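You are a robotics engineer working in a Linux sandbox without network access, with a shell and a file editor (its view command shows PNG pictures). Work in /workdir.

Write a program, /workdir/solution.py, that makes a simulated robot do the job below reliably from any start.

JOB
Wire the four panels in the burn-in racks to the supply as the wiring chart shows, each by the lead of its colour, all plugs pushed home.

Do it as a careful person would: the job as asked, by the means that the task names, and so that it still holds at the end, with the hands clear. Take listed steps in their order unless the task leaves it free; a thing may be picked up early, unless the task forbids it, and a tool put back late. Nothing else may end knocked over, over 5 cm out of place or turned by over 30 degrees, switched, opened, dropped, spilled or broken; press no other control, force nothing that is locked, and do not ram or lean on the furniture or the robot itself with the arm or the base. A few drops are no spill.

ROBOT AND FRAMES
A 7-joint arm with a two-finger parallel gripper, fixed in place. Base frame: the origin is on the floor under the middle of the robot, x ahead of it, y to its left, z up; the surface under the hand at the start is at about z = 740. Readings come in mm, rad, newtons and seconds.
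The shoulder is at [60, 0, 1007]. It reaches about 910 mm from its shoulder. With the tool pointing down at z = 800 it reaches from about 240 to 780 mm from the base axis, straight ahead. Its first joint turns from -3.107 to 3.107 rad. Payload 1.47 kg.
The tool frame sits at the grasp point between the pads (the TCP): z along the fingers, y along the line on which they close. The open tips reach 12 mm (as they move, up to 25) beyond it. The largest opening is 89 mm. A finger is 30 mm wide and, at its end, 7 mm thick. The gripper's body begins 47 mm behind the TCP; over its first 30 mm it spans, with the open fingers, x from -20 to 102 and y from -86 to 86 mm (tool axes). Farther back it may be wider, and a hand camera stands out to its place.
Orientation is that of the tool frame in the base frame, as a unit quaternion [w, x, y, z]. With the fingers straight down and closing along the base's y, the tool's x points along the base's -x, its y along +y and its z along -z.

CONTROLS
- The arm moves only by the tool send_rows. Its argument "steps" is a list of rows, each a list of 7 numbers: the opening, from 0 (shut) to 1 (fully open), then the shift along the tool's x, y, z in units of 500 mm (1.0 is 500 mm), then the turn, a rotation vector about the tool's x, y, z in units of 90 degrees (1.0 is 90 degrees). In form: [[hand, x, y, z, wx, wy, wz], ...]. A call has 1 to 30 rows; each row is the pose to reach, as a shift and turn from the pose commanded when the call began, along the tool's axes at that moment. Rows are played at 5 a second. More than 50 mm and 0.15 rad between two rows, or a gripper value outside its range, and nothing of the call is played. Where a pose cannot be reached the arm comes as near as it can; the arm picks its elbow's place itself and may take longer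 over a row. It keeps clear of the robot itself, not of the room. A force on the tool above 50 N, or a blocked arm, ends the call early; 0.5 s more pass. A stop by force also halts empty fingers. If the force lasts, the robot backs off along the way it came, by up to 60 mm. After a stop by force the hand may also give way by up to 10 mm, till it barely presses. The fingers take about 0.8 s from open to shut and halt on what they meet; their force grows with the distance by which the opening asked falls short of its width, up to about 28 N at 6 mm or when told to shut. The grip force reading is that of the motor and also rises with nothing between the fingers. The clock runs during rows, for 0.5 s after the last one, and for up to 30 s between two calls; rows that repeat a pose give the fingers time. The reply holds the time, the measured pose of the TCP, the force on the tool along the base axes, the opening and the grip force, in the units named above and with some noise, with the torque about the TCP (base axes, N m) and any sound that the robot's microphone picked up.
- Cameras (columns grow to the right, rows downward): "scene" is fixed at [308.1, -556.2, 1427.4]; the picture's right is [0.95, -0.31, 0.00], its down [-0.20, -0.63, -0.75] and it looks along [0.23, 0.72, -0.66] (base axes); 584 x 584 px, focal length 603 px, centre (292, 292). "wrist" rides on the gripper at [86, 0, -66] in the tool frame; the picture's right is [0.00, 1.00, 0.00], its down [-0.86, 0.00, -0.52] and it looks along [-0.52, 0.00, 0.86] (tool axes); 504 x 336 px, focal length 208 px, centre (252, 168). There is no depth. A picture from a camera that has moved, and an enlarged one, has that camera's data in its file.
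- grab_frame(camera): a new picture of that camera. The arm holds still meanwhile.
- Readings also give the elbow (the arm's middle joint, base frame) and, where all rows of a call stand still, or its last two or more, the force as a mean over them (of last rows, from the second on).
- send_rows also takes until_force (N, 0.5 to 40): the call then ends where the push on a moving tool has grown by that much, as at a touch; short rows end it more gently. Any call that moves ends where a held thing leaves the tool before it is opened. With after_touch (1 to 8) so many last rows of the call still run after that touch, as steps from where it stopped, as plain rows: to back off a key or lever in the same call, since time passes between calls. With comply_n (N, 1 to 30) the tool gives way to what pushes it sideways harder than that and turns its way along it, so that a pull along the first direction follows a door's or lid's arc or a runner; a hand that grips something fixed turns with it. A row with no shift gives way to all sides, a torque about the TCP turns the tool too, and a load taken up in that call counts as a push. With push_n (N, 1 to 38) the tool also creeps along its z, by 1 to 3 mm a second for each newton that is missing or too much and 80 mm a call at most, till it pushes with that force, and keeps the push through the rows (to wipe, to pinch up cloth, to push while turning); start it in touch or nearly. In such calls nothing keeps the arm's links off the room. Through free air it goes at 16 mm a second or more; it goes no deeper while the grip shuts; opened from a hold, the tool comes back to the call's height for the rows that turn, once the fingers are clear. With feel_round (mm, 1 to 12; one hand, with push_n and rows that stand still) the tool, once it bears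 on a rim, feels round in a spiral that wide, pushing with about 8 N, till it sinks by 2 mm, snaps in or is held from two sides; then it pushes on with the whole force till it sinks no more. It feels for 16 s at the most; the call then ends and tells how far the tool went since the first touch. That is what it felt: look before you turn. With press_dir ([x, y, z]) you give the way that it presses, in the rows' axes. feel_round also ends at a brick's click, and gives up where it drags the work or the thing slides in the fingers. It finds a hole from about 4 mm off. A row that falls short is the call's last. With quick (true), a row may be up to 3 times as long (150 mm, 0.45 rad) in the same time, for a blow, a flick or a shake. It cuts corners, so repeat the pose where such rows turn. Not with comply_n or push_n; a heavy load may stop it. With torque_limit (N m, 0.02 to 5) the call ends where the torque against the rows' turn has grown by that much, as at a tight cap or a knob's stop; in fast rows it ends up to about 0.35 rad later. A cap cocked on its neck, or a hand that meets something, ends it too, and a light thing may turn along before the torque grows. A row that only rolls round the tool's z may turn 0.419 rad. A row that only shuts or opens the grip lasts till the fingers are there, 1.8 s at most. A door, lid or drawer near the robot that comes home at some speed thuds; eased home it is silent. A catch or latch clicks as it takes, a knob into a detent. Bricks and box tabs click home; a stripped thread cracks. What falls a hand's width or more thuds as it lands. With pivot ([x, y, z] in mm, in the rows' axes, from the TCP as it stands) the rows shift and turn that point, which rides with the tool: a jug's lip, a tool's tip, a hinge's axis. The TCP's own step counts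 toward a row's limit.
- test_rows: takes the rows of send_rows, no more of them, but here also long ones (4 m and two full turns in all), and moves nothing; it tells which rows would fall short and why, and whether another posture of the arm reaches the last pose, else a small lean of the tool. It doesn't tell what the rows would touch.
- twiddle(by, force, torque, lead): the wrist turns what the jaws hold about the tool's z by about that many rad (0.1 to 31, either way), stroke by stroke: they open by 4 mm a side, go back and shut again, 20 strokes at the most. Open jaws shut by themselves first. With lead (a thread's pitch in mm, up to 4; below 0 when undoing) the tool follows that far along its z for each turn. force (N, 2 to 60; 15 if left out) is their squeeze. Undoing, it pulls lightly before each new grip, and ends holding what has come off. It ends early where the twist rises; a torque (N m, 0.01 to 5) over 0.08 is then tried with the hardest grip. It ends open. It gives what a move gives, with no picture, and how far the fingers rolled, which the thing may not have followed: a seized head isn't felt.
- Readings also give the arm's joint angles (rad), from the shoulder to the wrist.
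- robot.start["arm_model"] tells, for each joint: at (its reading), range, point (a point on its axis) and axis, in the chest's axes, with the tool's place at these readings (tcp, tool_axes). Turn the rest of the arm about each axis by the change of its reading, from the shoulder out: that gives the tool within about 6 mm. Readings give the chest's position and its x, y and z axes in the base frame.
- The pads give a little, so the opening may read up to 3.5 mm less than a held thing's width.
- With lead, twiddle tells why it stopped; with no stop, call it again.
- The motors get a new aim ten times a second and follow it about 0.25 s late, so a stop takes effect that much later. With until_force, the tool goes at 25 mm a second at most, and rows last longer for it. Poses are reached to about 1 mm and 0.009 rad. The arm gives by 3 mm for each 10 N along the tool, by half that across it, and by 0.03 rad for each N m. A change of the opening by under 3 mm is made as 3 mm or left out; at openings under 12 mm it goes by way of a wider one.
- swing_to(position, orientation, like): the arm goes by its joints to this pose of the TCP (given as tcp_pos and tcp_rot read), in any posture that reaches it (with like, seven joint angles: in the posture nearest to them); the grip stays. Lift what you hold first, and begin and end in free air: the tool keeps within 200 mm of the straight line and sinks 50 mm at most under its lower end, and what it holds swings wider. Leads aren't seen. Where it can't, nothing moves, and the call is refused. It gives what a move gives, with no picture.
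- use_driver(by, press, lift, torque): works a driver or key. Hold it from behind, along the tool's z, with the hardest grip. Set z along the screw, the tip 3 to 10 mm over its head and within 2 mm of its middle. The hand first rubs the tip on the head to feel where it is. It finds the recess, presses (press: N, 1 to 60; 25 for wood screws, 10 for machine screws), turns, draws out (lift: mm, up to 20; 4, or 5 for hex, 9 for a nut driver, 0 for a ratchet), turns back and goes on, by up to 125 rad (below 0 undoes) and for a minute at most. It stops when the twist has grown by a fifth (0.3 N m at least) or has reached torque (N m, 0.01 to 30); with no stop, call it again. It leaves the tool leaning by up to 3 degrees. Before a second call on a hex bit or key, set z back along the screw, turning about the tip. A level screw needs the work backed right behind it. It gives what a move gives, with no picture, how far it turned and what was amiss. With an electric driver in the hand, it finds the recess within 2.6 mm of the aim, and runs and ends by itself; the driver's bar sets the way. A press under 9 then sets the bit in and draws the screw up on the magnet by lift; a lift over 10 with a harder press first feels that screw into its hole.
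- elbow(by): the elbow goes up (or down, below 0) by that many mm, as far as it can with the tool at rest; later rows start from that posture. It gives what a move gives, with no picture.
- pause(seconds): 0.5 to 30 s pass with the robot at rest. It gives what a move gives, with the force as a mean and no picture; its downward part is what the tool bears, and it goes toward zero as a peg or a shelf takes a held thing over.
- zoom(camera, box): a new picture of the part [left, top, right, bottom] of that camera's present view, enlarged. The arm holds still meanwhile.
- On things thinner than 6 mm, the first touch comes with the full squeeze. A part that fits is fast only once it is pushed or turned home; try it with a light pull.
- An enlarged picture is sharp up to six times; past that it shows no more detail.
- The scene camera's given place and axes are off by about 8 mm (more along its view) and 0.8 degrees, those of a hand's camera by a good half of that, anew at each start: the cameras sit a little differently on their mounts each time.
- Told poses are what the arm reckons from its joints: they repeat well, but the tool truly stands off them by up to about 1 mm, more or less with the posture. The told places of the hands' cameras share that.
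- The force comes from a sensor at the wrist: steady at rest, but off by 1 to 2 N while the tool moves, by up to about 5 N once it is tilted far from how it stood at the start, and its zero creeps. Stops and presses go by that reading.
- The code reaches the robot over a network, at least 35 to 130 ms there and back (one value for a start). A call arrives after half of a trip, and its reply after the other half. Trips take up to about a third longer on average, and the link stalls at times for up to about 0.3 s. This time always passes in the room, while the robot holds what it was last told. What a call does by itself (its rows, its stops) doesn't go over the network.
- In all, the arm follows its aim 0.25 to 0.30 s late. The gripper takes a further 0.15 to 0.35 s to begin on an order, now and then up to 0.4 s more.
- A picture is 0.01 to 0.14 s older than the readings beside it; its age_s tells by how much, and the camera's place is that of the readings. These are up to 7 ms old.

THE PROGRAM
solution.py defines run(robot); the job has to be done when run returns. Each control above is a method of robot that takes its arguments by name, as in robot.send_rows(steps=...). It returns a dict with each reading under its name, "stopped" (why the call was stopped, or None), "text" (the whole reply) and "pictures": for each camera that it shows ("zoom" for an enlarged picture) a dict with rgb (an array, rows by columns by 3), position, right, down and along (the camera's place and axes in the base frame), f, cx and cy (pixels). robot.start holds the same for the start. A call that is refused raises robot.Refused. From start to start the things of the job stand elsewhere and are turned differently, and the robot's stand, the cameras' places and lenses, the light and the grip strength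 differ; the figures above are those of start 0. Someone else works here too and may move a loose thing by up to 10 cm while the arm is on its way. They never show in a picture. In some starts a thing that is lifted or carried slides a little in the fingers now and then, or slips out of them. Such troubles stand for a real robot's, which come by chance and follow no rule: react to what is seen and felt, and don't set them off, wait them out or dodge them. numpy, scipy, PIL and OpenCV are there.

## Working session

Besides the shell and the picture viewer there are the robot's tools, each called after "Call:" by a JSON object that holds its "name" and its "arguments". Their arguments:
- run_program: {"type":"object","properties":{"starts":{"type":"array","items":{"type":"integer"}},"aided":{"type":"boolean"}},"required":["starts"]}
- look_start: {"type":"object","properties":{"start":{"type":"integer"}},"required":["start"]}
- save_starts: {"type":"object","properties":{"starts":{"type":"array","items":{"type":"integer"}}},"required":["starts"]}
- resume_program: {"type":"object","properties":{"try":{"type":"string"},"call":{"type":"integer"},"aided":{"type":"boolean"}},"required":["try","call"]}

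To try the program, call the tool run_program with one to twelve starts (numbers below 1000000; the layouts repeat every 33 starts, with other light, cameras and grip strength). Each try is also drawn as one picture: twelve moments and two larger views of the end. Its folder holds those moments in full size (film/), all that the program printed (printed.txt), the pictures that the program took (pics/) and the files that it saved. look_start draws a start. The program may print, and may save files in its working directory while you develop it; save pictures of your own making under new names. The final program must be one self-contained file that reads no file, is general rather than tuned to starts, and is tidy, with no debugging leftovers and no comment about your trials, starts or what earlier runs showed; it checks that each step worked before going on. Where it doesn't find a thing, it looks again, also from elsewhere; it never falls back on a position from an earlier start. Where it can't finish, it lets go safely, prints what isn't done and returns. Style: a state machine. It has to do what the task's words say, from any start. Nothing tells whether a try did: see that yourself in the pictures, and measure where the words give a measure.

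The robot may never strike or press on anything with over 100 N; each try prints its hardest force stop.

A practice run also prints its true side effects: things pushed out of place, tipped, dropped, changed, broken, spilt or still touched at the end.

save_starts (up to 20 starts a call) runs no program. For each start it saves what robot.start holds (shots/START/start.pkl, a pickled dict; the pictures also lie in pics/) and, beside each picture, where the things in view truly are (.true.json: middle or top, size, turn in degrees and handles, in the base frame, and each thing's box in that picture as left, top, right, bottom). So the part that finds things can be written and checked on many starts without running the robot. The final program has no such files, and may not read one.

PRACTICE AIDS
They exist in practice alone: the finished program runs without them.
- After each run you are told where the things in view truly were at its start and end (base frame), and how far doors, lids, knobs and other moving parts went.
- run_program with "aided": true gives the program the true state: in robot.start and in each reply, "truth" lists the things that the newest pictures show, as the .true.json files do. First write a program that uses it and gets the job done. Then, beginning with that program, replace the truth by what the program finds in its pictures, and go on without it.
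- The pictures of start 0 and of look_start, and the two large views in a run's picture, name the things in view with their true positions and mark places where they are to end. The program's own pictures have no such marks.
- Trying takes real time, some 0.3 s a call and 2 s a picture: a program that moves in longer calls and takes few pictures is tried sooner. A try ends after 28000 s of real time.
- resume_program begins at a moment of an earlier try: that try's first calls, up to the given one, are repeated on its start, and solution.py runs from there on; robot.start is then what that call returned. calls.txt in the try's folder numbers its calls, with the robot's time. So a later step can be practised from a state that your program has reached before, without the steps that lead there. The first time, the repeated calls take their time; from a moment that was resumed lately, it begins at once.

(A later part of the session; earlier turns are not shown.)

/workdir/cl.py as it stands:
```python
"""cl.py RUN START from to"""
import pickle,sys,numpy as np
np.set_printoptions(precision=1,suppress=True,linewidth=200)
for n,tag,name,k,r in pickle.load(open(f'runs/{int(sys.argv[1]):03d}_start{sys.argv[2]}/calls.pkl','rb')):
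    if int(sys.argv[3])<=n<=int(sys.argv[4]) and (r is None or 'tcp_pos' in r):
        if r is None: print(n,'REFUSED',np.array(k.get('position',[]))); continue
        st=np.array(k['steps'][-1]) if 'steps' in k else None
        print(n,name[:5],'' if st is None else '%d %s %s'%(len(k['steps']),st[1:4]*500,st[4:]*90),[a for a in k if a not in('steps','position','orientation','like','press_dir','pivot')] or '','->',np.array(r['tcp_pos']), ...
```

View /workdir/v/a.png

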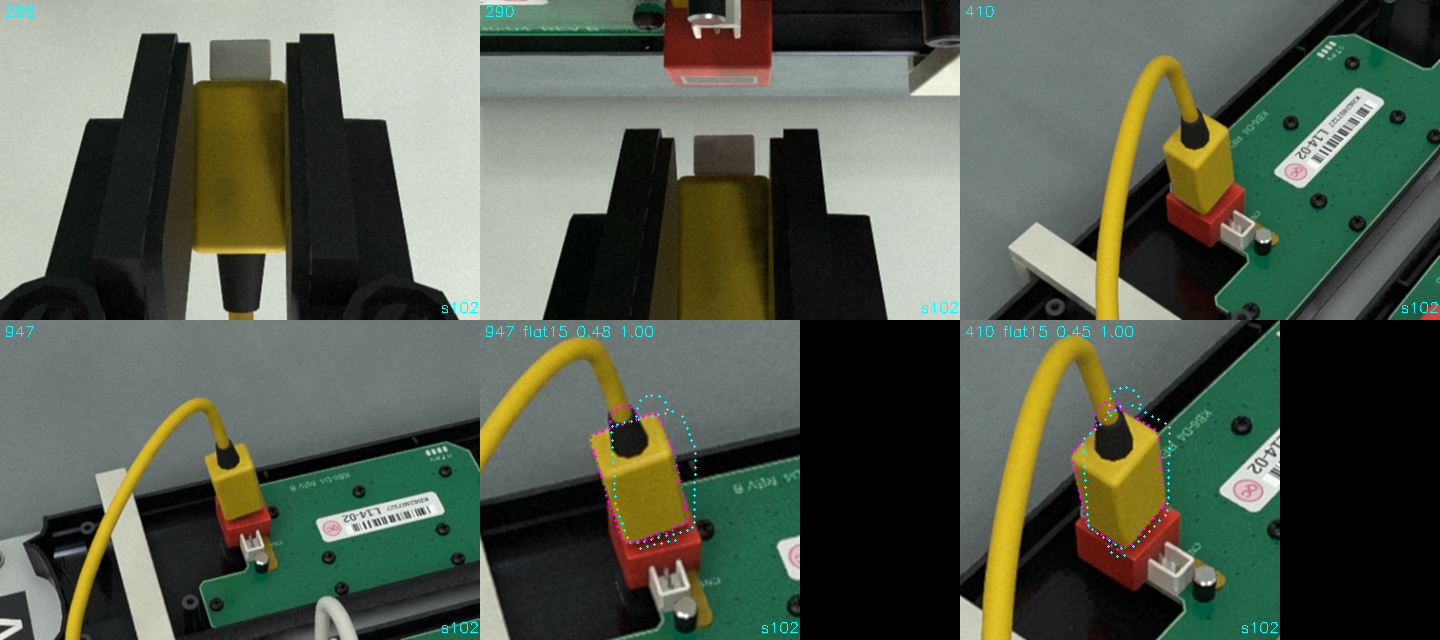

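```bash
cd /workdir; grep "mount\|press\|felt\|block\|   at \|shut" runs/039_start102/log.txt | cut -c1-120 | sed -n 1,200p | grep -A100 "387.1" | tail -48; python cl.py 39 102 204 216; python cl.py 39 102 392 402;  python cl.py 39 102 471 500
```

```text
      felt [-0.6  0.2  1.3] [-0.3  0.1  0.1] []
      #324 heard None stopped in row 1: the arm was blocked (hand on something outside); the commanded pose is now the m
      press2 [ 1.6 -0.5  2.2] [-0.4  2.4  2. ] False
      #341 heard None stopped in row 1: the arm was blocked (hand on something outside); the commanded pose is now the m
      #347 heard None stopped in row 1: the arm was blocked (hand on something outside); the commanded pose is now the m
      #356 heard None stopped in row 1: the arm was blocked (hand on something outside); the commanded pose is now the m
   at [ 522.7 -180.1  746. ] yaw -99 ([523.0, -180.0, 746.0], -178.0) 15.0 tilt 55
      shut 15.1 tips 1.0
      block -0.0
      press [-1.4 -0.4 -0.2] [-0.1  0.  -0.1] True
      shut 16.3 tips 31.5
      press [-0.6  0.6 -0.4] [0.  0.1 0.2] False
   at [525.8 482.8 747.5] yaw 82 ([526.0, 480.0, 747.0], -8.0) 12.0 tilt 55
      shut 12.0 tips 1.5
      block 0.2
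      press [-0.7  0.6 -1. ] [-0.3  0.2 -0.1] False
      felt [-0.8  0.6 -0.9] [ 0.2  0.7 -0.1] []
      press2 [-1.   0.7 -0.8] [ 0.   0.8 -0.3] False
   at [436.6 -42.2 746. ] yaw -88 ([436.0, -42.0, 746.0], -164.0) 15.0 tilt None
      shut 15.1 tips 1.0
   at [ 482.6 -197.9  746. ] yaw -102 ([483.0, -197.0, 746.0], 152.0) 15.0 tilt 65
      shut 14.9 tips 1.5
      block 0.1
      press [-0.4 -0.  -0.4] [0.1 0.1 0.1] True
   at [499.  572.4 747.5] yaw 112 ([500.0, 569.0, 747.0], 22.0) 12.0 tilt 55
      shut 12.0 tips 1.2
      block 0.6
      press [-1.5 -0.1 -0.7] [ 0. -0.  0.] False
      felt [-1.7  0.5 -0.3] [-0.5  1.1 -1.7] []
      press2 [-1.6  0.8 -0.1] [-0.7  1.3 -1.9] False
   at [519.4 589.3 747.5] yaw 110 ([520.0, 586.0, 747.0], 20.0) 12.0 tilt 55
   at [537.6 524.1 747.5] yaw 97 ([538.0, 521.0, 747.0], 7.0) 12.0 tilt 55
      shut 12.0 tips 1.5
      block 0.4
      press [-0.5  0.5 -0.7] [-0.   0.2 -0.2] False
      felt [-0.6  0.9 -0.3] [ 0.9  1.2 -1.3] []
      press2 [-0.6  1.1 -0.5] [ 0.9  1.3 -1.3] False
   at [519.4 591.9 747.5] yaw 108 ([520.0, 589.0, 747.0], 18.0) 12.0 tilt 55
      shut 12.0 tips 1.5
      block 0.0
      press [-0.3  1.2 -0.9] [-0.2  0.2 -0.3] False
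      felt [-0.1  1.1 -1. ] [ 0.4 -0.4  0. ] []
      press2 [-0.1  1.1 -1. ] [ 0.2 -0.3 -0. ] False
   at [499.2 571.4 747.5] yaw 114 ([500.0, 568.0, 747.0], 24.0) 12.0 tilt 55
   at [525.4 513.4 747.5] yaw 100 ([526.0, 510.0, 747.0], 10.0) 12.0 tilt 55
      shut 12.0 tips 1.1
      block 0.3
      press [-0.3  0.3 -0.5] [-0.1 -0.2  0.1] True
204 send_ 1 [2.  0.3 0.3] [0. 0. 0.]  -> [619.4 109.1 797.5] [0.  0.3 0. ] 11.5  
205 send_ 1 [ 2.  -0.4  0.1] [0. 0. 0.]  -> [621.2 110.  796.3] [-0.2 -0.3  0.1] 11.5  
206 send_ 1 [ 2.   0.3 -0.8] [0. 0. 0.]  -> [623.9 109.8 798. ] [-0.6  0.4 -0.1] 11.5  
207 send_ 1 [2.  0.1 0.4] [0. 0. 0.]  -> [625.7 109.9 797.5] [ 0.2  0.1 -0.4] 11.5  
208 send_ 1 [2.  0.2 0.1] [0. 0. 0.]  -> [627.  109.4 797.1] [-3.1  0.1  1.1] 11.5  
209 send_ 1 [ 2.  -0.2 -0.2] [0. 0. 0.]  -> [627.  109.4 797.2] [-6.2 -0.1  2.7] 11.5  
210 send_ 1 [ 3.5  0.1 -1.1] [0. 0. 0.]  -> [627.2 109.5 797.4] [-14.   -1.5   4.6] 11.5  
211 send_ 1 [ 3.5  0.6 -1.7] [0. 0. 0.]  -> [627.2 109.4 797.7] [-20.6  -1.1   4.5] 11.5  
212 send_ 1 [ 3.5  0.5 -1.7] [0. 0. 0.]  -> [628.6 109.3 797. ] [-24.   -0.6   4.4] 11.5  
213 send_ 1 [ 3.5  0.3 -1.7] [0. 0. 0.]  -> [630.4 109.7 796.8] [-24.7  -0.8   1.9] 11.5  
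214 send_ 1 [ 3.5  0.4 -0.8] [0. 0. 0.]  -> [638.8 108.4 799.1] [-12.9   0.5  -2.4] 11.5  
215 send_ 1 [ 3.5 -0.1  0.7] [0. 0. 0.]  -> [640.8 108.3 798.8] [-20.6  -0.5   1.5] 11.5  
216 send_ 1 [-9.7 -0.7  5.1] [0. 0. 0.]  -> [640.8 108.3 798.5] [-0.8  0.3 -0.1] 11.5  
392 send_ 1 [ 1.3 -0.4  1.5] [0. 0. 0.]  -> [ 685.6 -134.5  810.2] [-0.9  0.4 -0.1] 15.1  
393 send_ 1 [1.1 0.4 1.7] [0. 0. 0.]  -> [ 685.8 -134.3  808.3] [-0.9  0.5 -0.2] 15.1  
394 send_ 1 [1.  0.3 1.8] [0. 0. 0.]  -> [ 686.8 -135.3  806.9] [-1.   0.5 -0.3] 15.1  
395 send_ 1 [ 1.5 -0.4  1.4] [0. 0. 0.]  -> [ 686.1 -134.8  805.5] [-0.6 -0.2  2. ] 15.1  
396 send_ 1 [1.2 0.1 1.6] [0. 0. 0.]  -> [ 686.8 -134.8  804.5] [-1.7 -0.5  4.5] 15.1  
397 send_ 1 [ 1.7 -0.4  3. ] [0. 0. 0.]  -> [ 687.  -134.7  804.1] [-2.4 -0.2  8.2] 15.1  
398 send_ 1 [ 1.8 -0.7  3. ] [0. 0. 0.]  -> [ 687.  -134.6  804. ] [-5.1  1.3 12.8] 15.1  
399 send_ 1 [ 2.3 -1.6  2.7] [0. 0. 0.]  -> [ 686.2 -134.5  801.5] [ 0.2 -1.6  9.1] 15.1  
400 send_ 1 [1.4 0.2 3.3] [0. 0. 0.]  -> [ 686.3 -134.6  798.8] [-3.3  0.9 15.3] 15.1 snap 
401 send_ 1 [ 2.1 -1.   2.8] [0. 0. 0.]  -> [ 686.3 -134.5  798.7] [-3.3  1.6 19. ] 14.9  
402 send_ 1 [ -7.5   3.6 -11.4] [0. 0. 0.]  -> [ 686.5 -134.8  798.9] [-0.7  0.   1.7] 14.9  
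471 send_ 1 [ 0.9 -0.8  1.8] [0. 0. 0.]  -> [666.  455.5 811.4] [ 0.   0.4 -0.3] 12.0  
472 send_ 1 [ 1.4 -0.3  1.4] [0. 0. 0.]  -> [665.6 454.7 809.5] [ 0.1  0.2 -0.2] 12.0  
473 send_ 1 [1.2 0.3 1.6] [0. 0. 0.]  -> [665.5 454.6 807.5] [ 0.5  0.4 -0.3] 12.0  
474 send_ 1 [1.2 0.4 1.6] [0. 0. 0.]  -> [664.9 455.4 805.4] [ 0.2  0.6 -0.4] 12.0  
475 send_ 1 [ 0.8 -0.2  1.9] [0. 0. 0.]  -> [666.2 454.5 804.2] [-0.1 -1.2  0.9] 12.0  
476 send_ 1 [1.6 0.4 1.4] [0. 0. 0.]  -> [666.2 454.8 803.8] [-0.7 -3.   2.9] 12.0  
477 send_ 1 [1.6 0.2 1.4] [0. 0. 0.]  -> [665.8 454.9 802.8] [ 0.  -2.5  4.2] 12.0  
478 send_ 1 [ 2.  -1.1  2.9] [0. 0. 0.]  -> [666.1 454.8 802.1] [-1.6 -3.6  7.6] 12.0  
479 send_ 1 [ 2.5 -1.5  2.5] [0. 0. 0.]  -> [666.1 454.7 801.7] [-1.2 -2.6  9.7] 12.0  
480 send_ 1 [ 2.4 -1.2  2.6] [0. 0. 0.]  -> [666.3 454.5 800.3] [-0.1 -1.8 11.4] 12.0  
481 send_ 1 [ 2.  -0.9  2.8] [0. 0. 0.]  -> [666.4 454.2 799.5] [-0.8 -1.6 13.8] 12.0  
482 send_ 1 [ 2.2 -0.8  2.7] [0. 0. 0.]  -> [666.1 454.3 798.6] [-0.8 -1.2 16. ] 12.0  
483 send_ 1 [ 2.2 -0.7  2.7] [0. 0. 0.]  -> [666.  454.3 798.5] [-2.7 -2.9 20.2] 12.0  
484 send_ 1 [ 2.8 -1.3  2.3] [0. 0. 0.]  -> [665.9 454.1 798.4] [-1.8 -1.2 22.8] 12.0  
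485 send_ 1 [ 2.5 -0.7  2.5] [0. 0. 0.]  -> [665.8 454.1 798.4] [-2.  -1.6 26.2] 12.0  
486 send_ 1 [-19.1   6.2 -19.9] [0. 0. 0.]  -> [666.5 454.4 798.8] [ 3.3  2.1 -0.1] 12.0  
487 send_ 3 [0. 0. 0.] [0. 0. 0.] ['push_n', 'feel_round'] -> [666.2 454.6 798.7] [ 0.9 -0.4  0. ] 12.0  stopped in row 3: it sank and bears again, or
488 send_ 1 [0. 0. 0.] [0. 0. 0.]  -> [666.3 454.6 798.7] [ 0.6 -0.1  0.2] 12.0  
489 send_ 1 [ 1.9 -0.3  3. ] [0. 0. 0.]  -> [666.2 454.6 798.6] [-2.3 -2.6  4.7] 12.0  
490 send_ 1 [ 2.7 -1.2  2.4] [0. 0. 0.]  -> [666.1 454.5 798.6] [-2.6 -2.7  7.4] 12.0  
491 send_ 1 [ 2.8 -1.2  2.3] [0. 0. 0.]  -> [666.  454.4 798.5] [-1.7 -1.7 10.7] 12.0  
492 send_ 1 [ 2.5 -0.8  2.5] [0. 0. 0.]  -> [665.9 454.4 798.4] [-1.7 -1.  13.7] 12.0  
493 send_ 1 [ 2.5 -0.6  2.5] [0. 0. 0.]  -> [665.8 454.4 798.4] [-4.9 -3.6 18.1] 12.0  
494 send_ 1 [ 3.4 -1.5  1.8] [0. 0. 0.]  -> [665.6 454.3 798.3] [-1.8 -1.  19.9] 12.0  
495 send_ 1 [ 2.6 -0.6  2.5] [0. 0. 0.]  -> [665.6 454.2 798.4] [-1.9 -0.9 22.5] 12.0  
496 send_ 1 [ 2.6 -0.6  2.5] [0. 0. 0.]  -> [665.5 454.1 798.3] [-3.4 -1.5 26.9] 12.0  
497 send_ 1 [ 3.  -0.8  2.1] [0. 0. 0.]  -> [665.3 454.1 798.2] [-2.2 -1.4 29.3] 12.0  
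498 send_ 1 [ 2.7 -0.7  2.4] [0. 0. 0.]  -> [665.2 454.1 798.2] [-3.2 -1.7 33.2] 12.0  
499 send_ 1 [-25.4   7.8 -24.2] [0. 0. 0.]  -> [666.1 454.4 798.9] [2.7 1.4 0.4] 12.0  
500 send_ 1 [-3.7  0.3 -3.5] [0. 0. 0.]  -> [666.3 454.4 799. ] [ 3.5  2.6 -4.2] 12.0  
```

```bash
cd /workdir && ls && wc -l src/* && cat mk.sh && cat src/a_head* && cat src/f_arm*
```

```text
ba0.py
charts.pkl
cl.py
dbg.py
dev.py
e1.py
e2.py
e3.py
e4.py
e5.py
ed.py
exp_ins.py
exp_look.py
exp_look2.py
exp_probe.py
exp_ret.py
geo0.py
held.pkl
held.py
heldR.pkl
hook_half.py
hook_reseat.py
kin.py
lib.py
mk.sh
old
ov.py
pics
pv.py
raw.py
rp.py
runs
shots
show.py
sim.py
sm.py
solution.py
src
start0
t1.py
t10.py
t11.py
t12.py
t13.py
t14.py
t15.py
t16.py
t17.py
t18.py
t19.py
t2.py
t20.py
t21.py
t22.py
t23.py
t24.py
t25.py
t3.py
t30.py
t31.py
t32.py
t33.py
t4.py
t40.py
t41.py
t42.py
t43.py
t44.py
t5.py
t6.py
t7.py
t8.py
t9.py
tools.py
v
   93 src/a_head.py
   89 src/b_view.py
  158 src/c_fix.py
  250 src/d_plug.py
  161 src/e_model.py
  257 src/f_arm.py
  203 src/g_plan.py
  445 src/h_job.py
 1656 total
#!/bin/bash
# ./mk.sh dev | final
cd /workdir
python - "$@" <<'P'
import glob,sys,re
s='\n\n\n'.join(open(f).read().strip('\n') for f in sorted(glob.glob('src/*.py')))+'\n'
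if sys.argv[1]=='dev':
    body=s[s.index('class Wiring'):]
    names=sorted(set(re.findall(r'(?:return|if .* else|state =) self\.(\w+)\b(?![.(\[])',body))&set(re.findall(r'def (\w+)\(self\):',body)))
    s+='STATES=%r\n'%names+open('dbg.py').read()
    if sys.argv[2:]: s+='\nRESUME=(%r,%s,%s)\n'%('/workdir/runs/'+sys.argv[2],sys.argv[3],sys.argv[4])
open('solution.py','w').write(s); compile(s,'solution.py','exec')
P
"""Wire the four burn-in panels to the supply as the wiring chart shows.

The hand camera finds the sockets (and, from them, its own place on the hand) and
reads the chart and the labels. Then each plug is picked up, measured in the fingers
and felt into its socket; at the end every plug is checked by sight.
Lengths are in mm and angles in degrees, but for the joints (rad).
"""
import contextlib
import functools
import itertools
from dataclasses import dataclass, replace

import cv2
import numpy as np
from scipy import ndimage
from scipy.optimize import least_squares, linear_sum_assignment
from scipy.spatial.transform import Rotation

TABLE = 740.0
UP = np.array([0.0, 0.0, 1.0])
COLOURS = ("red", "yellow", "blue", "white")


class Trouble(Exception):
    """A step did not work out."""


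# ---------------------------------------------------------------- geometry

def unit(v):
    return np.asarray(v, float) / np.linalg.norm(v)


def heading(yaw):
    return np.array([np.cos(np.radians(yaw)), np.sin(np.radians(yaw)), 0.0])


def yaw_of(v):
    return float(np.degrees(np.arctan2(v[1], v[0])))


def turn(axis, angle):
    return Rotation.from_rotvec(np.radians(angle) * np.asarray(axis, float)).as_matrix()


def rotvec(matrix):
    return Rotation.from_matrix(matrix).as_rotvec()


def frame(forward, top):
    """Axes (forward, left, top) as columns."""
    return np.stack([forward, np.cross(top, forward), top], axis=1)


def hand(yaw, tilt):
    """Tool axes with the camera's side toward yaw and the fingers leaning that way by tilt."""
    return turn(UP, yaw) @ turn([0, 1, 0], -tilt) @ np.diag([1.0, -1.0, -1.0])


def grid(*ranges):
    return np.array(list(itertools.product(*ranges)), float)


def thinned(points, spacing):
    """One point for each cube of that size."""
    return points[np.unique(np.round(points / spacing), axis=0, return_index=True)[1]]


@dataclass
class Pose:
    at: np.ndarray
    axes: np.ndarray

    def __matmul__(self, other):
        return Pose(self.point(other.at), self.axes @ other.axes)

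    def point(self, local):
        return self.at + np.asarray(local, float) @ self.axes.T

    def local(self, point):
        return (np.asarray(point, float) - self.at) @ self.axes

    def inverse(self):
        return Pose(-self.at @ self.axes, self.axes.T)

    def shifted(self, by):
        return Pose(self.at + by, self.axes)

    def toward(self, other, share):
        swing = Rotation.from_rotvec(share * rotvec(other.axes @ self.axes.T)).as_matrix()
        return Pose(self.at + share * (other.at - self.at), swing @ self.axes)


# ---------------------------------------------------------------- moving and looking

def camera_on(point, distance, yaw, tilt):
    """The tool's pose that has the hand camera look at the point from that far."""
    axes = hand(yaw, tilt)
    return Pose(point - axes @ CAMERA_ON_HAND.point([0, 0, distance]), axes)


def line(start, goal, step):
    angle = np.linalg.norm(rotvec(goal.axes @ start.axes.T))
    count = int(max(1, np.ceil(np.linalg.norm(goal.at - start.at) / step), np.ceil(angle / 0.12)))
    return [start.toward(goal, k / count) for k in range(1, count + 1)]


class Arm:
    """Moves the hand clear of the room, and takes its pictures."""

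    def __init__(self, robot):
        self.robot, self.chain, self.room, self.mount = robot, Chain(robot.start), Room(), Mount()
        self.sounds = []
        self.note(robot.start)
        self.aim, self.opening, self.unloaded = self.pose, FULL_OPENING, self.force

    def note(self, reply):
        axes = Rotation.from_quat(np.roll(reply["tcp_rot"], -1)).as_matrix()
        self.pose = Pose(np.array(reply["tcp_pos"], float), axes)
        self.joints, self.width = np.array(reply["joint angles"]), reply["gripper_width"]
        self.force = np.array(reply["wrist_force"], float)
        self.sounds += [str(reply["heard"])] if reply.get("heard") else []
        return reply

    def heard(self, sound):
        """Whether that sound was picked up since it was last asked for."""
        before, self.sounds = self.sounds, [heard for heard in self.sounds if sound not in heard]
        return before != self.sounds

    def play(self, poses, **options):
        """One call through these poses; `aim` follows the pose that the robot was last told."""
        rows = [[self.opening / FULL_OPENING, *self.aim.local(pose.at) / 500,
                 *rotvec(self.aim.axes.T @ pose.axes) / (np.pi / 2)] for pose in poses]
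        reply = self.note(self.robot.send_rows(steps=np.array(rows).tolist(), **options))
        self.aim = self.pose if reply["stopped"] or "push_n" in options else poses[-1]
        return reply

    def arrived(self, goal):
        miss = self.pose.inverse() @ goal
        return np.linalg.norm(miss.at) < 2 and np.linalg.norm(rotvec(miss.axes)) < 0.025

    def move(self, goal, step=20):
        """Go a short, straight way to a pose in free air."""
        for _ in range(3):
            stopped = self.play(line(self.aim, goal, step))["stopped"]
            if stopped:
                raise Trouble(f"a move ended early: {stopped}")
            if self.arrived(goal):
                return
            self.aim = self.pose
        raise Trouble("the hand does not get to its goal")

    def touch(self, goal, force=4, step=3):
        """Go slowly toward the goal; tells whether something was met on the way."""
        start = self.aim
        met = self.play(line(start, goal, step), until_force=force)["stopped"]
        if met:
            way = unit(goal.at - start.at)
            self.aim = Pose(start.at + way * ((self.pose.at - start.at) @ way), start.axes)
        return bool(met)

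    def descend(self, goal):
        """Lower the fingers to the goal, or onto a lead that lies under them there."""
        if self.touch(goal.shifted(6 * UP)):
            raise Trouble("something is under the fingers")
        self.play(line(self.aim, goal, 3))
        if self.pose.at[2] > goal.at[2] + 1.5:
            self.play([goal.shifted((self.pose.at[2] - goal.at[2] - 0.5) * UP)])

    def set_down(self):
        """Lower what the hand holds till it rests on something."""
        for _ in range(5):
            if self.touch(self.aim.shifted(-80 * UP), 4, 8):
                return

    def come_in(self, path):
        """Follow the path gently to a socket, and note the force with which the tool ends, unloaded."""
        if self.play(path, until_force=7)["stopped"]:
            raise Trouble("something is in the way to the socket")
        self.unloaded = self.force

    def grip(self, opening):
        self.opening = opening
        self.play([self.aim] * 3)

    def hops(self, goal, last, level):
        """Postures that rise to the level, take the wrist straight across and come down.

        Each comes with whether the way to it leads across.
        """
        start, end = (pose.shifted(max(level - pose.at[2], 0) * UP) for pose in (self.aim, goal))
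        across = end.point(WRIST) - start.point(WRIST)
        count = int(np.ceil(max(np.linalg.norm(across) / 200, np.abs(last - self.joints).max() / 1.2, 1)))
        rises, sinks = level > self.aim.at[2] + 1, level > goal.at[2] + 1
        stops = [(start, self.joints, False)] if rises else []
        for share in np.arange(1, count) / count:
            joints = self.joints + share * (last - self.joints)
            axes = self.chain.forward(joints)[0].axes
            stops.append((Pose(start.point(WRIST) + share * across - axes @ WRIST, axes), joints, True))
        stops += [(end, last, True)] if sinks else []
        return [(self.chain.solve_near(pose, joints)[0], way) for pose, joints, way in stops] + [(last, not sinks)]

    def route(self, goal, load):
        """The lowest hops to the goal that keep the hand and its load clear of the room, or None.

        Where it can, the hand gets in among the leads and out again only upright.
        """
        last = self.chain.solve(goal)
        if last is None:
            raise Trouble("the pose is out of reach")
        points = np.concatenate([hand_points(self.opening), load])
        ends = [self.chain.forward(joints)[0] for joints in (self.joints, last)]
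        least = min(12, *(self.room.headroom(end, points) - 3 for end in ends))
        for leads, rise in itertools.product((self.room.leads, []), [-1000, *range(0, 200, 25)]):
            hops, across = zip(*self.hops(goal, last, max(self.aim.at[2], goal.at[2]) + rise))
            if all(self.room.headroom(self.chain.forward(joints)[0], points, leads if sweeps else []) >= least
                   for a, b, sweeps in zip([self.joints, *hops], hops, across) for joints in np.linspace(a, b, 10)[1:]):
                return hops
        return None

    def swing(self, pose, joints):
        """Go by the joints, or straight where the robot finds no way for that."""
        turned = np.roll(Rotation.from_matrix(pose.axes).as_quat(), 1).tolist()
        try:
            reply = self.note(self.robot.swing_to(position=pose.at.tolist(), orientation=turned, like=joints.tolist()))
            self.aim = self.pose if reply["stopped"] else pose
        except self.robot.Refused:
            reply = self.play(line(self.aim, pose, 40))
            self.aim = self.pose
        if reply["stopped"]:
            raise Trouble(f"a move ended early: {reply['stopped']}")

    def travel(self, goal, load=np.zeros((0, 3))):
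        """Go to a pose in free air, with these points of a load."""
        hops = self.route(goal, load)
        if hops is None:
            self.back_off()
            hops = self.route(goal, load)
        if hops is None:
            raise Trouble("there is no free way")
        for joints in hops[:-1]:
            self.swing(self.chain.forward(joints)[0], joints)
        self.swing(goal, hops[-1])
        if not self.arrived(goal):
            self.aim = self.pose
            self.move(goal)

    def back_off(self):
        """Rise, and come toward the middle of the arm's reach, as far as nothing is in the way."""
        out = unit(self.aim.at * [1, 1, 0])
        inward = np.clip(480 - self.aim.at @ out, -60, 60) * out
        for shift in (30 * UP, 40 * UP + inward):
            self.touch(self.aim.shifted(shift), 12, 10)
        self.aim = self.pose

    def press(self, target, way, most):
        """Steer the tool along the line through the target, then push straight on; tells whether a plug snapped in.

        The push goes on past the snap till the tool stands, or up to that force.
        The arm gives sideways under a push, so each step also takes away the side force.
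        """
        before, snapped = self.pose.at - way, False
        for _ in range(25):
            force, miss = self.force - self.unloaded, target.at - self.pose.at
            push, snapped = -force @ way, self.heard("snap") or snapped
            if (snapped and (self.pose.at - before) @ way < 0.7) or push > most or miss @ way < -5:
                break
            if push < 3.5 and miss @ way > 3:
                step = 2 * way + 0.7 * (miss - (miss @ way) * way)
            else:
                step = 3.5 * way + 0.35 * (force + push * way)
            before = self.pose.at
            self.play([self.aim.shifted(step)])
        self.relax()
        return snapped

    def relax(self):
        """Give way till the tool bears no load, and so stands where it is told to."""
        self.play([Pose(self.pose.at, self.aim.axes)])
        for _ in range(4):
            if np.linalg.norm(self.force - self.unloaded) < 4:
                break
            self.play([self.aim.shifted(0.5 * (self.force - self.unloaded))])
        self.aim = Pose(self.pose.at, self.aim.axes)

    def draw_out(self, way, length):
        """Pull straight along the way till the tool has come that far; tells whether it has."""
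        start, freed = self.pose.at, False
        for _ in range(25):
            force = self.force - self.unloaded
            pull, freed = -force @ way, (self.pose.at - start) @ way > length
            if freed or pull > 30:
                break
            self.play([self.aim.shifted(5 * way + 0.35 * (force + pull * way))])
        self.relax()
        return freed

    def slip_out(self, path):
        """Follow the path gently; where a lead holds the hand back, give way and shake it off."""
        for _ in range(5):
            if not self.play(path[:30], until_force=3.5)["stopped"]:
                return
            reached = int(np.argmin([np.linalg.norm(pose.at - self.pose.at) for pose in path]))
            path = path[max(reached - 2, 0):]
            self.play([path[0].shifted(side * path[0].axes[:, 1]) for side in (0, 5, -5, 5, -5, 0)])
        raise Trouble("a lead holds the hand back")

    def can_follow(self, path, opening):
        """Whether the hand can go straight from pose to pose, clear of the room."""
        joints = self.chain.solve(path[0])
        if joints is None:
            return False
        for pose in (pose for start, goal in zip(path, path[1:]) for pose in line(start, goal, 30)):
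            joints, reached = self.chain.solve_near(pose, joints)
            if not reached or self.room.clearance(pose, opening) < 3:
                return False
        return True

    def free(self, pose):
        """Whether the open hand can stand there."""
        headroom = self.room.headroom(pose, hand_points(FULL_OPENING), self.room.leads)
        return headroom > 10 and self.chain.solve(pose) is not None

    def go_to_one_of(self, poses):
        """Take the open hand to the first of the poses that is free, or to one higher up."""
        poses = list(poses)
        pose = next(filter(self.free, (pose.shifted(rise * UP) for rise in (0, 40, 80, 120) for pose in poses)), None)
        if pose is None:
            raise Trouble("no place to look from can be reached")
        self.travel(pose)
        if self.opening < FULL_OPENING:
            self.grip(FULL_OPENING)

    def picture(self, point=None, zoom=1.0):
        """A picture of the hand camera, enlarged round the point."""
        if point is None:
            return View(self.robot.grab_frame(camera="wrist")["pictures"]["wrist"], self.mount)
        lens = self.robot.start["pictures"]["wrist"]
        whole = np.array(lens["rgb"].shape[1::-1])
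        size = np.round(whole / zoom)
        local = (self.pose @ CAMERA_ON_HAND @ self.mount.error).local(point)
        corner = np.round(np.clip(whole / 2 + lens["f"] * local[:2] / local[2] - size / 2, 0, whole - size))
        box = np.r_[corner, corner + size].astype(int).tolist()
        return View(self.robot.zoom(camera="wrist", box=box)["pictures"]["zoom"], self.mount)

    def look(self, point, distance, yaw, tilt, zoom, short=0.0):
        """A picture of the point, with the camera aimed that far short of it."""
        self.go_to_one_of(camera_on(point - short * heading(yaw), distance + more, yaw, tilt + lean)
                          for lean in (0, -10, 10) for more in (0, 30, 60))
        return self.picture(point, zoom)
```

```bash
cd /workdir && cat src/h_job*
```

```text
# ---------------------------------------------------------------- the job

MOST_SURVEYS, MOST_FAILURES, MOST_INSPECTIONS = 6, 24, 8
LOOK_DOWN = 31
SIGHT_TOLERANCE = {"round": 1.5, "flat": 3.3}


class Wiring:
    """A state machine: each state is a method that returns the next one."""

    def __init__(self, robot):
        self.robot, self.arm = robot, Arm(robot)
        self.supply, self.tasks, self.task = None, [], None
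        self.held = None
        self.surveys = self.inspections = self.troubles_holding = 0

    def run(self):
        state = self.survey
        while state:
            try:
                state = state()
            except (Trouble, self.robot.Refused) as trouble:
                print(f"{state.__name__}: {trouble}")
                state = self.recover

    # -- learning the station

    def survey(self):
        """Find the racks and the supply, read their labels and the chart, and list the tasks."""
        arm, nudge = self.arm, self.surveys
        self.surveys += 1
        bench = np.array([560.0, 130.0 + 40 * (0, 1, -1)[nudge % 3], TABLE])
        arm.go_to_one_of([camera_on(bench, 460 + 15 * nudge, 0, 38)])
        racks = sorted(find_racks(arm.picture()), key=lambda rack: -rack[1])
        if len(racks) != 2:
            raise Trouble("the two racks are not in sight")
        supply = (racks[0] + racks[1]) / 2 + [-31, -9, 10]
        self.furnish([Pose(rack + 5 * UP, np.eye(3)) for rack in racks], Pose(supply, np.eye(3)))
        chart = read_chart(arm.look(supply + [215, 0, 80], 420 + 20 * nudge, 0, 68 + 12 * (nudge % 2), 1.5))
        sightings = []
        left, right, holes = ([0, 1], racks[0]), ([2, 3], racks[1]), ([4, 5, 6, 7], supply)
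        for (numbers, place), far, yaw, tilt in (
                (holes, 230, 0, 48), (left, 250, 70, 45), (left, 240, -115, -20), (holes, 240, -140, -12),
                (right, 250, -75, 45), (right, 240, 110, -15), (holes, 240, 140, -12)):
            view = arm.look(place, far + 10 * nudge, yaw, tilt, 2, short=90 if yaw == 0 else 8 * nudge)
            uv = find_holes(view) if place is supply else find_slots(view, place)
            if uv is not None:
                sightings.append((view, numbers, uv))
        if chart is None or any(sum(numbers[0] == first for _, numbers, _ in sightings) < 2 for first in (0, 2, 4)):
            raise Trouble("the chart or some sockets could not be made out")
        places, miss = triangulate(arm.mount, sightings, np.repeat([SLOT_HEIGHT, HOLE_HEIGHT], 4))
        if miss > 0.6:
            raise Trouble("the pictures of the sockets disagree")
        self.list_tasks(chart, places, [view for view, _, _ in sightings])
        return self.choose

    def furnish(self, racks, supply):
        self.arm.room = Room()
        for rack in racks:
            self.arm.room.add_rack(rack)
        self.arm.room.add_supply(supply.shifted((TABLE - supply.at[2]) * UP))
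        self.supply = supply

    def list_tasks(self, chart, places, views):
        groups = [places[:2], places[2:4], places[4:]]
        *racks, supply = [Pose(group.mean(axis=0), turn(UP, yaw_of(group[0] - group[-1]) - 90)) for group in groups]
        self.furnish(racks, supply)
        slots = [Pose(places[k], racks[k // 2].axes @ turn([0, 1, 0], 90) @ turn([1, 0, 0], 90)) for k in range(4)]
        holes = [Pose(place, supply.axes) for place in places[4:]]
        panels = assign([np.max([label_scores(view, place + rack.axes @ [-98, -15, -32], -18 * rack.axes[:, 1],
                                              14 * rack.axes[:, 0], "ABCD") for view in views], axis=0)
                         for place, rack in zip(places, np.repeat(racks, 2))], "ABCD")
        channels = assign([np.max([label_scores(view, hole.at + 28 * UP, -16 * hole.axes[:, 1], 14 * UP, "1234", True)
                                   for view in views], axis=0) for hole in holes], "1234")
        if not panels or not channels:
            raise Trouble("the labels could not be read")
        print("chart:", ", ".join(" ".join(row) for row in chart))
        rounds, flats = [], {}
        for panel, colour, channel in chart:
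            near = Task(f"{colour} lead to channel {channel}", colour, "round", holes[channels.index(channel)])
            far = Task(f"{colour} lead to panel {panel}", colour, "flat", slots[panels.index(panel)], other_end=near)
            near.other_end = flats[panels.index(panel)] = far
            rounds.append(near)
        flats[1].after, flats[2].after = flats[0], flats[3]
        rounds.sort(key=lambda task: -np.linalg.norm(task.socket.at - task.other_end.socket.at))
        self.tasks = rounds + [flats[k] for k in (0, 1, 3, 2)]

    # -- finding a plug

    def choose(self):
        """The supply's ends first; in each rack the outer panel first, as the hand leans over the inner one."""
        waiting = [task for task in self.tasks if not task.done and task.failures < MOST_FAILURES]
        if not waiting or self.arm.heard("pop"):
            return self.inspect if self.inspections < MOST_INSPECTIONS else self.withdraw
        waiting = [task for task in waiting if task.kind == waiting[0].kind and task.after not in waiting]
        self.task = task = min(waiting, key=lambda task: task.put_off)
        return self.regrasp if task.at_socket else self.locate if task.seen else self.search

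    def overviews(self):
        """Pictures of the bench from above, beginning where the plug was last known to be."""
        arm, middle, known = self.arm, self.supply.at[1], self.task.last_place
        spots = [(500, middle + side) for side in (0, 230, -230)]
        spots += [(x, middle + side) for x, sides in ((620, (-160, 160)), (480, (-420, 420))) for side in sides]
        if known is not None:
            spots.insert(0, (np.clip(known[0], 470, 560), known[1]))
        for x, y in spots:
            spot = np.array([x, y + 12 * (self.task.failures % 3), TABLE])
            if self.task.within_reach(spot, 200):
                arm.go_to_one_of(camera_on(spot - [90, 0, 0], far, 0, tilt)
                                 for far in (400, 350) for tilt in (25, 10, 40, -5))
                yield arm.picture(spot, 1.6)

    def search(self):
        """Look over the bench, noting every plug that is still to be wired; failing that, note where the lead ends."""
        task, lead = self.task, np.zeros((0, 3))
        for view in self.overviews():
            for colour in COLOURS:
                self.note_plugs(view, [end for end in self.tasks if end.colour == colour and not end.done])
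            if task.seen:
                return self.locate
            finder = PlugFinder(view, task.colour)
            places = finder.patches(self.arm.room, LEAD_THICKNESS / 2, 0.8, 3.5)
            lead = np.concatenate([lead, [place for place in places if task.within_reach(place)] or lead[:0]])
        if task.last_place is None:
            if len(lead) < 20:
                raise Trouble(f"the {task.colour} lead is not in sight")
            start = lead.mean(axis=0) if task.other_end.last_place is None else task.other_end.last_place
            task.last_place = lead[np.argsort(np.linalg.norm(lead - start, axis=1))[-5]]
        return self.tow

    def note_plugs(self, view, ends):
        if all(task.seen for task in ends):
            return
        for pose in PlugFinder(view, ends[0].colour).plugs(self.arm.room):
            known = [task.seen.at for task in ends if task.seen] + [at for task in ends for at in task.false_places]
            if ends[0].within_reach(pose.at) and all(np.linalg.norm(place - pose.at) > 15 for place in known):
                close = PlugFinder(self.arm.picture(pose.at, 5), ends[0].colour)
                plug = identify([close], pose, [task.kind for task in ends])
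                for task in ends:
                    if plug.sure and task.kind == plug.shape.kind and not task.seen:
                        task.seen = plug.pose

    def locate(self):
        """Measure the plug from straight above and from the side, and plan the grip."""
        arm, task = self.arm, self.task
        rough, task.seen = task.seen, None
        yaw = yaw_of(rough.axes[:, 0])
        arm.go_to_one_of(camera_on(rough.at, far, yaw + more, LOOK_DOWN + lean)
                         for lean in (0, 20) for more in (0, 90, -90, 180) for far in (190, 230))
        above = PlugFinder(arm.picture(rough.at, 2.5), task.colour)
        found = min(above.plugs(arm.room), key=lambda pose: np.linalg.norm(pose.at - rough.at), default=None)
        if found is None:
            task.false_places += (rough.at,)
            return self.search
        arm.go_to_one_of(arm.aim.shifted(side * found.axes[:, 1] + rise * UP)
                         for rise in (0, 40) for side in (90, -90, 60, -60))
        finders = [above, PlugFinder(arm.picture(found.at, 4), task.colour)]
        plug = identify(finders, found, [end.kind for end in (task, task.other_end) if not end.done])
        if not plug.sure:
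            task.false_places += (rough.at,)
            raise Trouble("what lies there does not look like a plug")
        if plug.shape.kind != task.kind:
            task.other_end.seen = plug.pose
            raise Trouble("the plug there is the lead's other end")
        task.plug, task.seen, task.last_place = plug, plug.pose, plug.pose.at
        task.bench = PlugFinder(arm.picture(), task.colour)
        task.plan = usable(arm, insertions(arm, task, plug.shape), plug.pose)
        anyhow = grips_from_above(arm, plug.pose, plug.shape.opening, grid([0, -8, 8], [0, -3.5, 3.5]))
        grip = unrolled(plug.pose) @ task.plan.grip if task.plan else next(anyhow, None)
        if grip is None or covered(finders, plug) or task.failures % 3 == 2:
            return self.tow
        task.grasp = raised(grip, 3.6) if crowded(above, plug) else grip
        return self.grasp

    def tow(self):
        """Pinch the lead near a plug that the hand cannot get at, and draw the plug out onto the open bench."""
        arm, task = self.arm, self.task
        plug, task.last_place, task.seen, task.false_places = task.last_place, None, None, ()
        inward = np.sign(self.supply.at[1] - plug[1])
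        spot = np.array([np.clip(plug[0] - 40, 440, self.supply.at[0] - 70), plug[1], TABLE])
        spot[1] += inward * (60 + 50 * min(len(task.bad_pinches), 2))
        views = []
        for shift in ([0, 0, 0], [-100, 0, 0], [0, 100 * inward, 0]):
            arm.go_to_one_of(camera_on(spot + shift - [back, 0, 0], far, 0, tilt)
                             for back in (0, 40) for far in (320, 370) for tilt in (LOOK_DOWN, 45, 15))
            views.append(arm.picture(spot, 1.4))
        grip = plan_pinch(arm, views, task.colour, plug, task.bad_pinches)
        task.bad_pinches = (plug if grip is None else grip.at, *task.bad_pinches[:3])
        if grip is None:
            raise Trouble("no free piece of the lead is in sight")
        path, place = plan_tow(arm, task, grip, plug, PlugFinder(views[1], task.colour).cluttered)
        arm.grip(PINCH_OPENING)
        arm.travel(grip.shifted(45 * UP))
        arm.descend(grip)
        arm.grip(0)
        if arm.width < 0.8:
            raise Trouble("the fingers missed the lead")
        if any(arm.touch(pose, 4, 15) for pose in path[1:-1]):
            raise Trouble("the lead does not come freely")
        arm.touch(path[-1], 4, 15)
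        task.failures, task.last_place, task.bad_pinches = task.failures + 1, place, ()
        arm.grip(24)
        arm.slip_out(way_out(arm, arm.aim, arm.opening, 70))
        return self.search

    # -- wiring it

    def grasp(self):
        """Take the plug off the bench; where another lead comes with it, grip higher or tow the plug away first."""
        arm, task = self.arm, self.task
        shape, pose = task.plug.shape, task.plug.pose
        arm.grip(shape.opening)
        arm.travel(task.grasp.shifted(40 * UP))
        if arm.touch(task.grasp.shifted(14 * UP), 6, 13):
            raise Trouble("something is under the hand")
        again = fit_plug([PlugFinder(arm.picture(pose.at, 3), task.colour)], shape, pose, [2, 2, 0, 0, 0, 4])
        if again.contrast < 0.24 or np.linalg.norm(again.pose.at - pose.at) > 2.5:
            raise Trouble("the plug has moved")
        arm.descend(task.grasp)
        arm.grip(0)
        for gap in (3.6, 4.8):
            if arm.width > shape.width + 0.9:
                arm.grip(shape.opening)
                arm.play([raised(arm.aim, gap)])
                arm.grip(0)
        if not 10.5 < arm.width < 20.5:
            raise Trouble(f"the fingers closed to {arm.width} mm")
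        self.held, self.troubles_holding = between_pads(arm.pose.inverse() @ pose), 0
        snagged = arm.touch(arm.aim.shifted(40 * UP), 8, 10) and arm.width > 10
        finder = self.look_at_held()
        if snagged or trapped(finder, shape, arm.pose @ self.held):
            arm.set_down()
            self.held = None
            arm.grip(shape.opening)
            arm.slip_out(way_out(arm, arm.aim, arm.opening, 70))
            return self.tow
        if task.plan is None or not -0.7 < arm.width - shape.width < 0.9:
            task.failures += 1
            return self.lay_down
        self.check_held(finder)
        return self.carry

    def regrasp(self):
        """Take hold of a plug that stands out of its socket, and push it home, or draw it back to insert it anew."""
        arm, task = self.arm, self.task
        task.regrasps += 1
        shapes = [ROUND] if task.kind == "round" else [FLAT, FLAT_ON_EDGE]
        plans = [plan for shape in shapes for plan in insertions(arm, task, shape)[:1]]
        out = max(self.sticks_out(task), 0)
        if not plans or np.isinf(out) or task.regrasps % 5 == 0:
            task.at_socket = False
            return self.search
        task.plan = plan = plans[task.regrasps // 3 % len(plans)]
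        task.plug = replace(task.plug, shape=plan.shape, pose=resting(task.plug.pose, plan.shape))
        task.grasp, way = task.plug.pose @ plan.grip, plan.seat.axes[:, 0]
        path = way_in(arm, plan.seat.shifted(-out * way) @ plan.grip, plan.shape.opening)
        arm.grip(plan.shape.opening)
        arm.travel(path[0])
        arm.come_in(path)
        arm.grip(0)
        if abs(arm.width - plan.shape.width) > 1.5:
            raise Trouble(f"the fingers closed to {arm.width} mm")
        self.held, self.troubles_holding = plan.grip.inverse(), 0
        if task.regrasps < 3 and out < 4.5:
            arm.press(plan.seat @ plan.grip, way, 22)
            return self.release
        arm.draw_out(-way, 4 - out)
        arm.heard("pop")
        return self.insert

    def lay_down(self):
        """Put the held plug back on the bench, on a spot where it can be taken well."""
        arm, task = self.arm, self.task
        spot, path = plan_lay_down(arm, task)
        arm.travel(path[0], self.load())
        for pose in path[1:]:
            arm.move(pose, 15)
        arm.touch(path[-1].shifted(-13.5 * UP))
        arm.grip(30)
        self.held, task.seen, task.last_place = None, spot, spot.at
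        arm.move(arm.aim.shifted(45 * UP))
        return self.choose

    def load(self):
        shape = self.task.plug.shape
        return self.held.point(np.concatenate([shape.tip, shape.body]))

    def look_at_held(self):
        return PlugFinder(self.arm.picture(self.arm.pose.point(self.held.at), 4), self.task.colour)

    def check_held(self, finder):
        """See that the plug sits between the fingers as it was taken; tells how far it is to the side."""
        arm, shape = self.arm, self.task.plug.shape
        expected = arm.pose @ self.held
        plug, slid = (fit_plug([finder], shape, expected, [far, 0.5, far, 0, 2 * far, 1]) for far in (0.7, 3))
        if slid.contrast > plug.contrast + 0.1:
            plug = slid
        if plug.contrast < 0.23 or abs(arm.width - shape.width) > 1.5:
            raise Trouble("the plug is not seen in the fingers")
        if np.linalg.norm(np.cross(plug.pose.at - expected.at, unit(expected.at - finder.view.eye.at))) > 3.8:
            raise Trouble("the plug has slid in the fingers")
        return expected.local(plug.pose.at)[1]

    def tool_for(self, plug_pose):
        return plug_pose @ self.held.inverse()

    def carry(self):
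        """Bring the plug before its socket, and line it up by sight."""
        arm, shape, seat = self.arm, self.task.plan.shape, self.task.plan.seat
        path = way_in(arm, self.tool_for(seat.shifted(-(shape.tip_length + 8) * seat.axes[:, 0])), shape.width)
        arm.travel(path[0], self.load())
        aside = self.check_held(self.look_at_held())
        arm.come_in(path)
        if shape.kind == "flat":
            aside -= block_offset(arm.picture(seat.at, 4), seat.shifted((HALF_LENGTH + 2.5) * seat.axes[:, 0]))
        self.held = self.held.shifted(0.7 * np.clip(aside, -2.5, 2.5) * self.held.axes[:, 1])
        return self.insert

    def insert(self):
        """Push the plug home till it snaps; where it misses its socket, feel for that first."""
        arm, shape, seat = self.arm, self.task.plan.shape, self.task.plan.seat
        home, way = self.tool_for(seat), seat.axes[:, 0]
        arm.heard("snap")
        if arm.press(home, way, 25):
            return self.release
        if (home.at - arm.pose.at) @ way > 0:
            tip = self.held.point([HALF_LENGTH + shape.tip_length, 0, 0])
            arm.play([arm.aim] * 3, push_n=12, feel_round=4, pivot=tip.tolist(),
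                     press_dir=(arm.aim.axes.T @ way).tolist())
            found = arm.pose.shifted(((home.at - arm.pose.at) @ way) * way)
            arm.relax()
            if (np.linalg.norm(found.at - home.at) < 4.5 and arm.press(found, way, 30)) or arm.heard("snap"):
                return self.release
        raise Trouble(f"the plug did not snap in; it stayed {(home.at - arm.pose.at) @ way:.1f} mm short")

    def release(self):
        arm, task = self.arm, self.task
        arm.grip(task.plan.shape.opening)
        self.held = None
        task.done, task.at_socket, task.seen, task.last_place = True, False, None, task.socket.at
        for other in self.tasks:
            other.put_off = False
        arm.aim = arm.pose
        path = way_out(arm, arm.aim, arm.opening, 90 if task.kind == "round" else 130)
        hole = task.other_end.socket if task.kind == "flat" else task.socket
        arm.room.add_plug(task, task.socket, hole.point([-80, 0, 0]))
        arm.slip_out(path)
        return self.choose

    # -- checking, and ending

    def inspect(self):
        """Check by sight that every wired plug is still home."""
        self.inspections += 1
        for task in (task for task in self.tasks if task.done):
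            out = self.sticks_out(task)
            if out > SIGHT_TOLERANCE[task.kind] + 0.5 * min(task.regrasps, 3):
                print(f"inspect: the {task.name} is not home")
                task.done, task.at_socket = False, np.isfinite(out)
                del self.arm.room.plugs[task]
        waiting = any(not task.done and task.failures < MOST_FAILURES for task in self.tasks)
        return self.choose if waiting else self.withdraw

    def sticks_out(self, task):
        """How far the plug stands out of its socket; endless if it is not seen there."""
        seat, shape = task.seats(task.shape)[0], replace(task.shape, tip=task.shape.body)
        for turned in (0, 35, -35):
            if task.kind == "round":
                view = self.arm.look(seat.at, 210, turned, 38, 4)
            else:
                view = self.arm.look(seat.at, 190, yaw_of(seat.at) + turned, 60, 4, short=70)
            finder = PlugFinder(view, task.colour)
            plug = max((fit_plug([finder], shape, seat.shifted(-out * seat.axes[:, 0]), [2, 0.4, 0.4, 3, 1.5, 1.5])
                        for out in (0, 4, 8)), key=lambda plug: plug.contrast)
            if plug.contrast > (0.27 if finder.shows(plug.pose) else 0.39):
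                return -seat.local(plug.pose.at)[0]
        return np.inf

    def recover(self):
        """Free the hand, and go on with what can be done."""
        arm, task = self.arm, self.task
        if task is None:
            return self.survey if self.surveys < MOST_SURVEYS else self.finish
        task.failures += 1
        task.put_off = True
        if task.failures > 2 * MOST_FAILURES:
            return self.finish
        if self.held is not None:
            place = arm.pose.point(self.held.at)
            task.seen, task.last_place = None, place * [1, 1, 0] + TABLE * UP
            task.at_socket = np.linalg.norm(place - task.socket.at) < 35
            self.troubles_holding += 1
            if arm.width > 10 and (not task.at_socket or arm.draw_out(-task.socket.axes[:, 0], 30)):
                task.at_socket = False
                if self.troubles_holding < 3:
                    return self.lay_down
                arm.set_down()
        self.held = None
        if arm.opening < FULL_OPENING:
            arm.grip(max(arm.opening, 28))
            arm.back_off()
        return self.choose

    def withdraw(self):
        """Take the hand well clear of the leads; should a plug be heard to come out meanwhile, go back to it."""
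        self.arm.go_to_one_of([camera_on(np.array([self.supply.at[0] - 100, self.supply.at[1], TABLE]), 460, 0, 38)])
        return self.inspect if self.arm.heard("pop") and self.inspections < MOST_INSPECTIONS else self.finish

    def finish(self):
        """End with the fingers open, and tell what is not done."""
        if self.arm.opening < 28:
            with contextlib.suppress(self.robot.Refused):
                self.arm.grip(28)
        for name in [task.name for task in self.tasks if not task.done] if self.tasks else ["any of the wiring"]:
            print("not done:", name)
        return None


def between_pads(pose):
    """A plug's pose in the tool's frame, once the pads have lined it up."""
    forward = unit(pose.axes[:, 0] * [1, 0, 1])
    across = np.array([0, np.sign(pose.axes[1, 1]), 0])
    return Pose(pose.at * [1, 0, 1], frame(forward, np.cross(forward, across)))


def crowded(finder, plug):
    """Whether another lead lies so close beside the plug that the fingers would take it too."""
    near = plug.shape.width / 2 + np.arange(1.5, 7)
    return finder.cluttered(level(plug.pose).point(grid(np.arange(-24, 12), np.r_[near, -near], [-3]))).sum() > 8


def covered(finders, plug):
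    """Whether another lead lies across the plug."""
    top = plug.pose.point(grid(np.arange(-20, 12), [-2, 0, 2], [plug.shape.half_height + 1]))
    return all(finder.cluttered(top).sum() > 5 for finder in finders)


def trapped(finder, shape, pose):
    """Whether another lead lies on the held plug, between the fingers."""
    top = grid(np.arange(-11, 11), np.linspace(-1, 1, 9) * (shape.width / 2 - 1.5), [shape.half_height])
    return finder.cluttered(pose.point(top)).sum() > 7


def run(robot):
    Wiring(robot).run()
```

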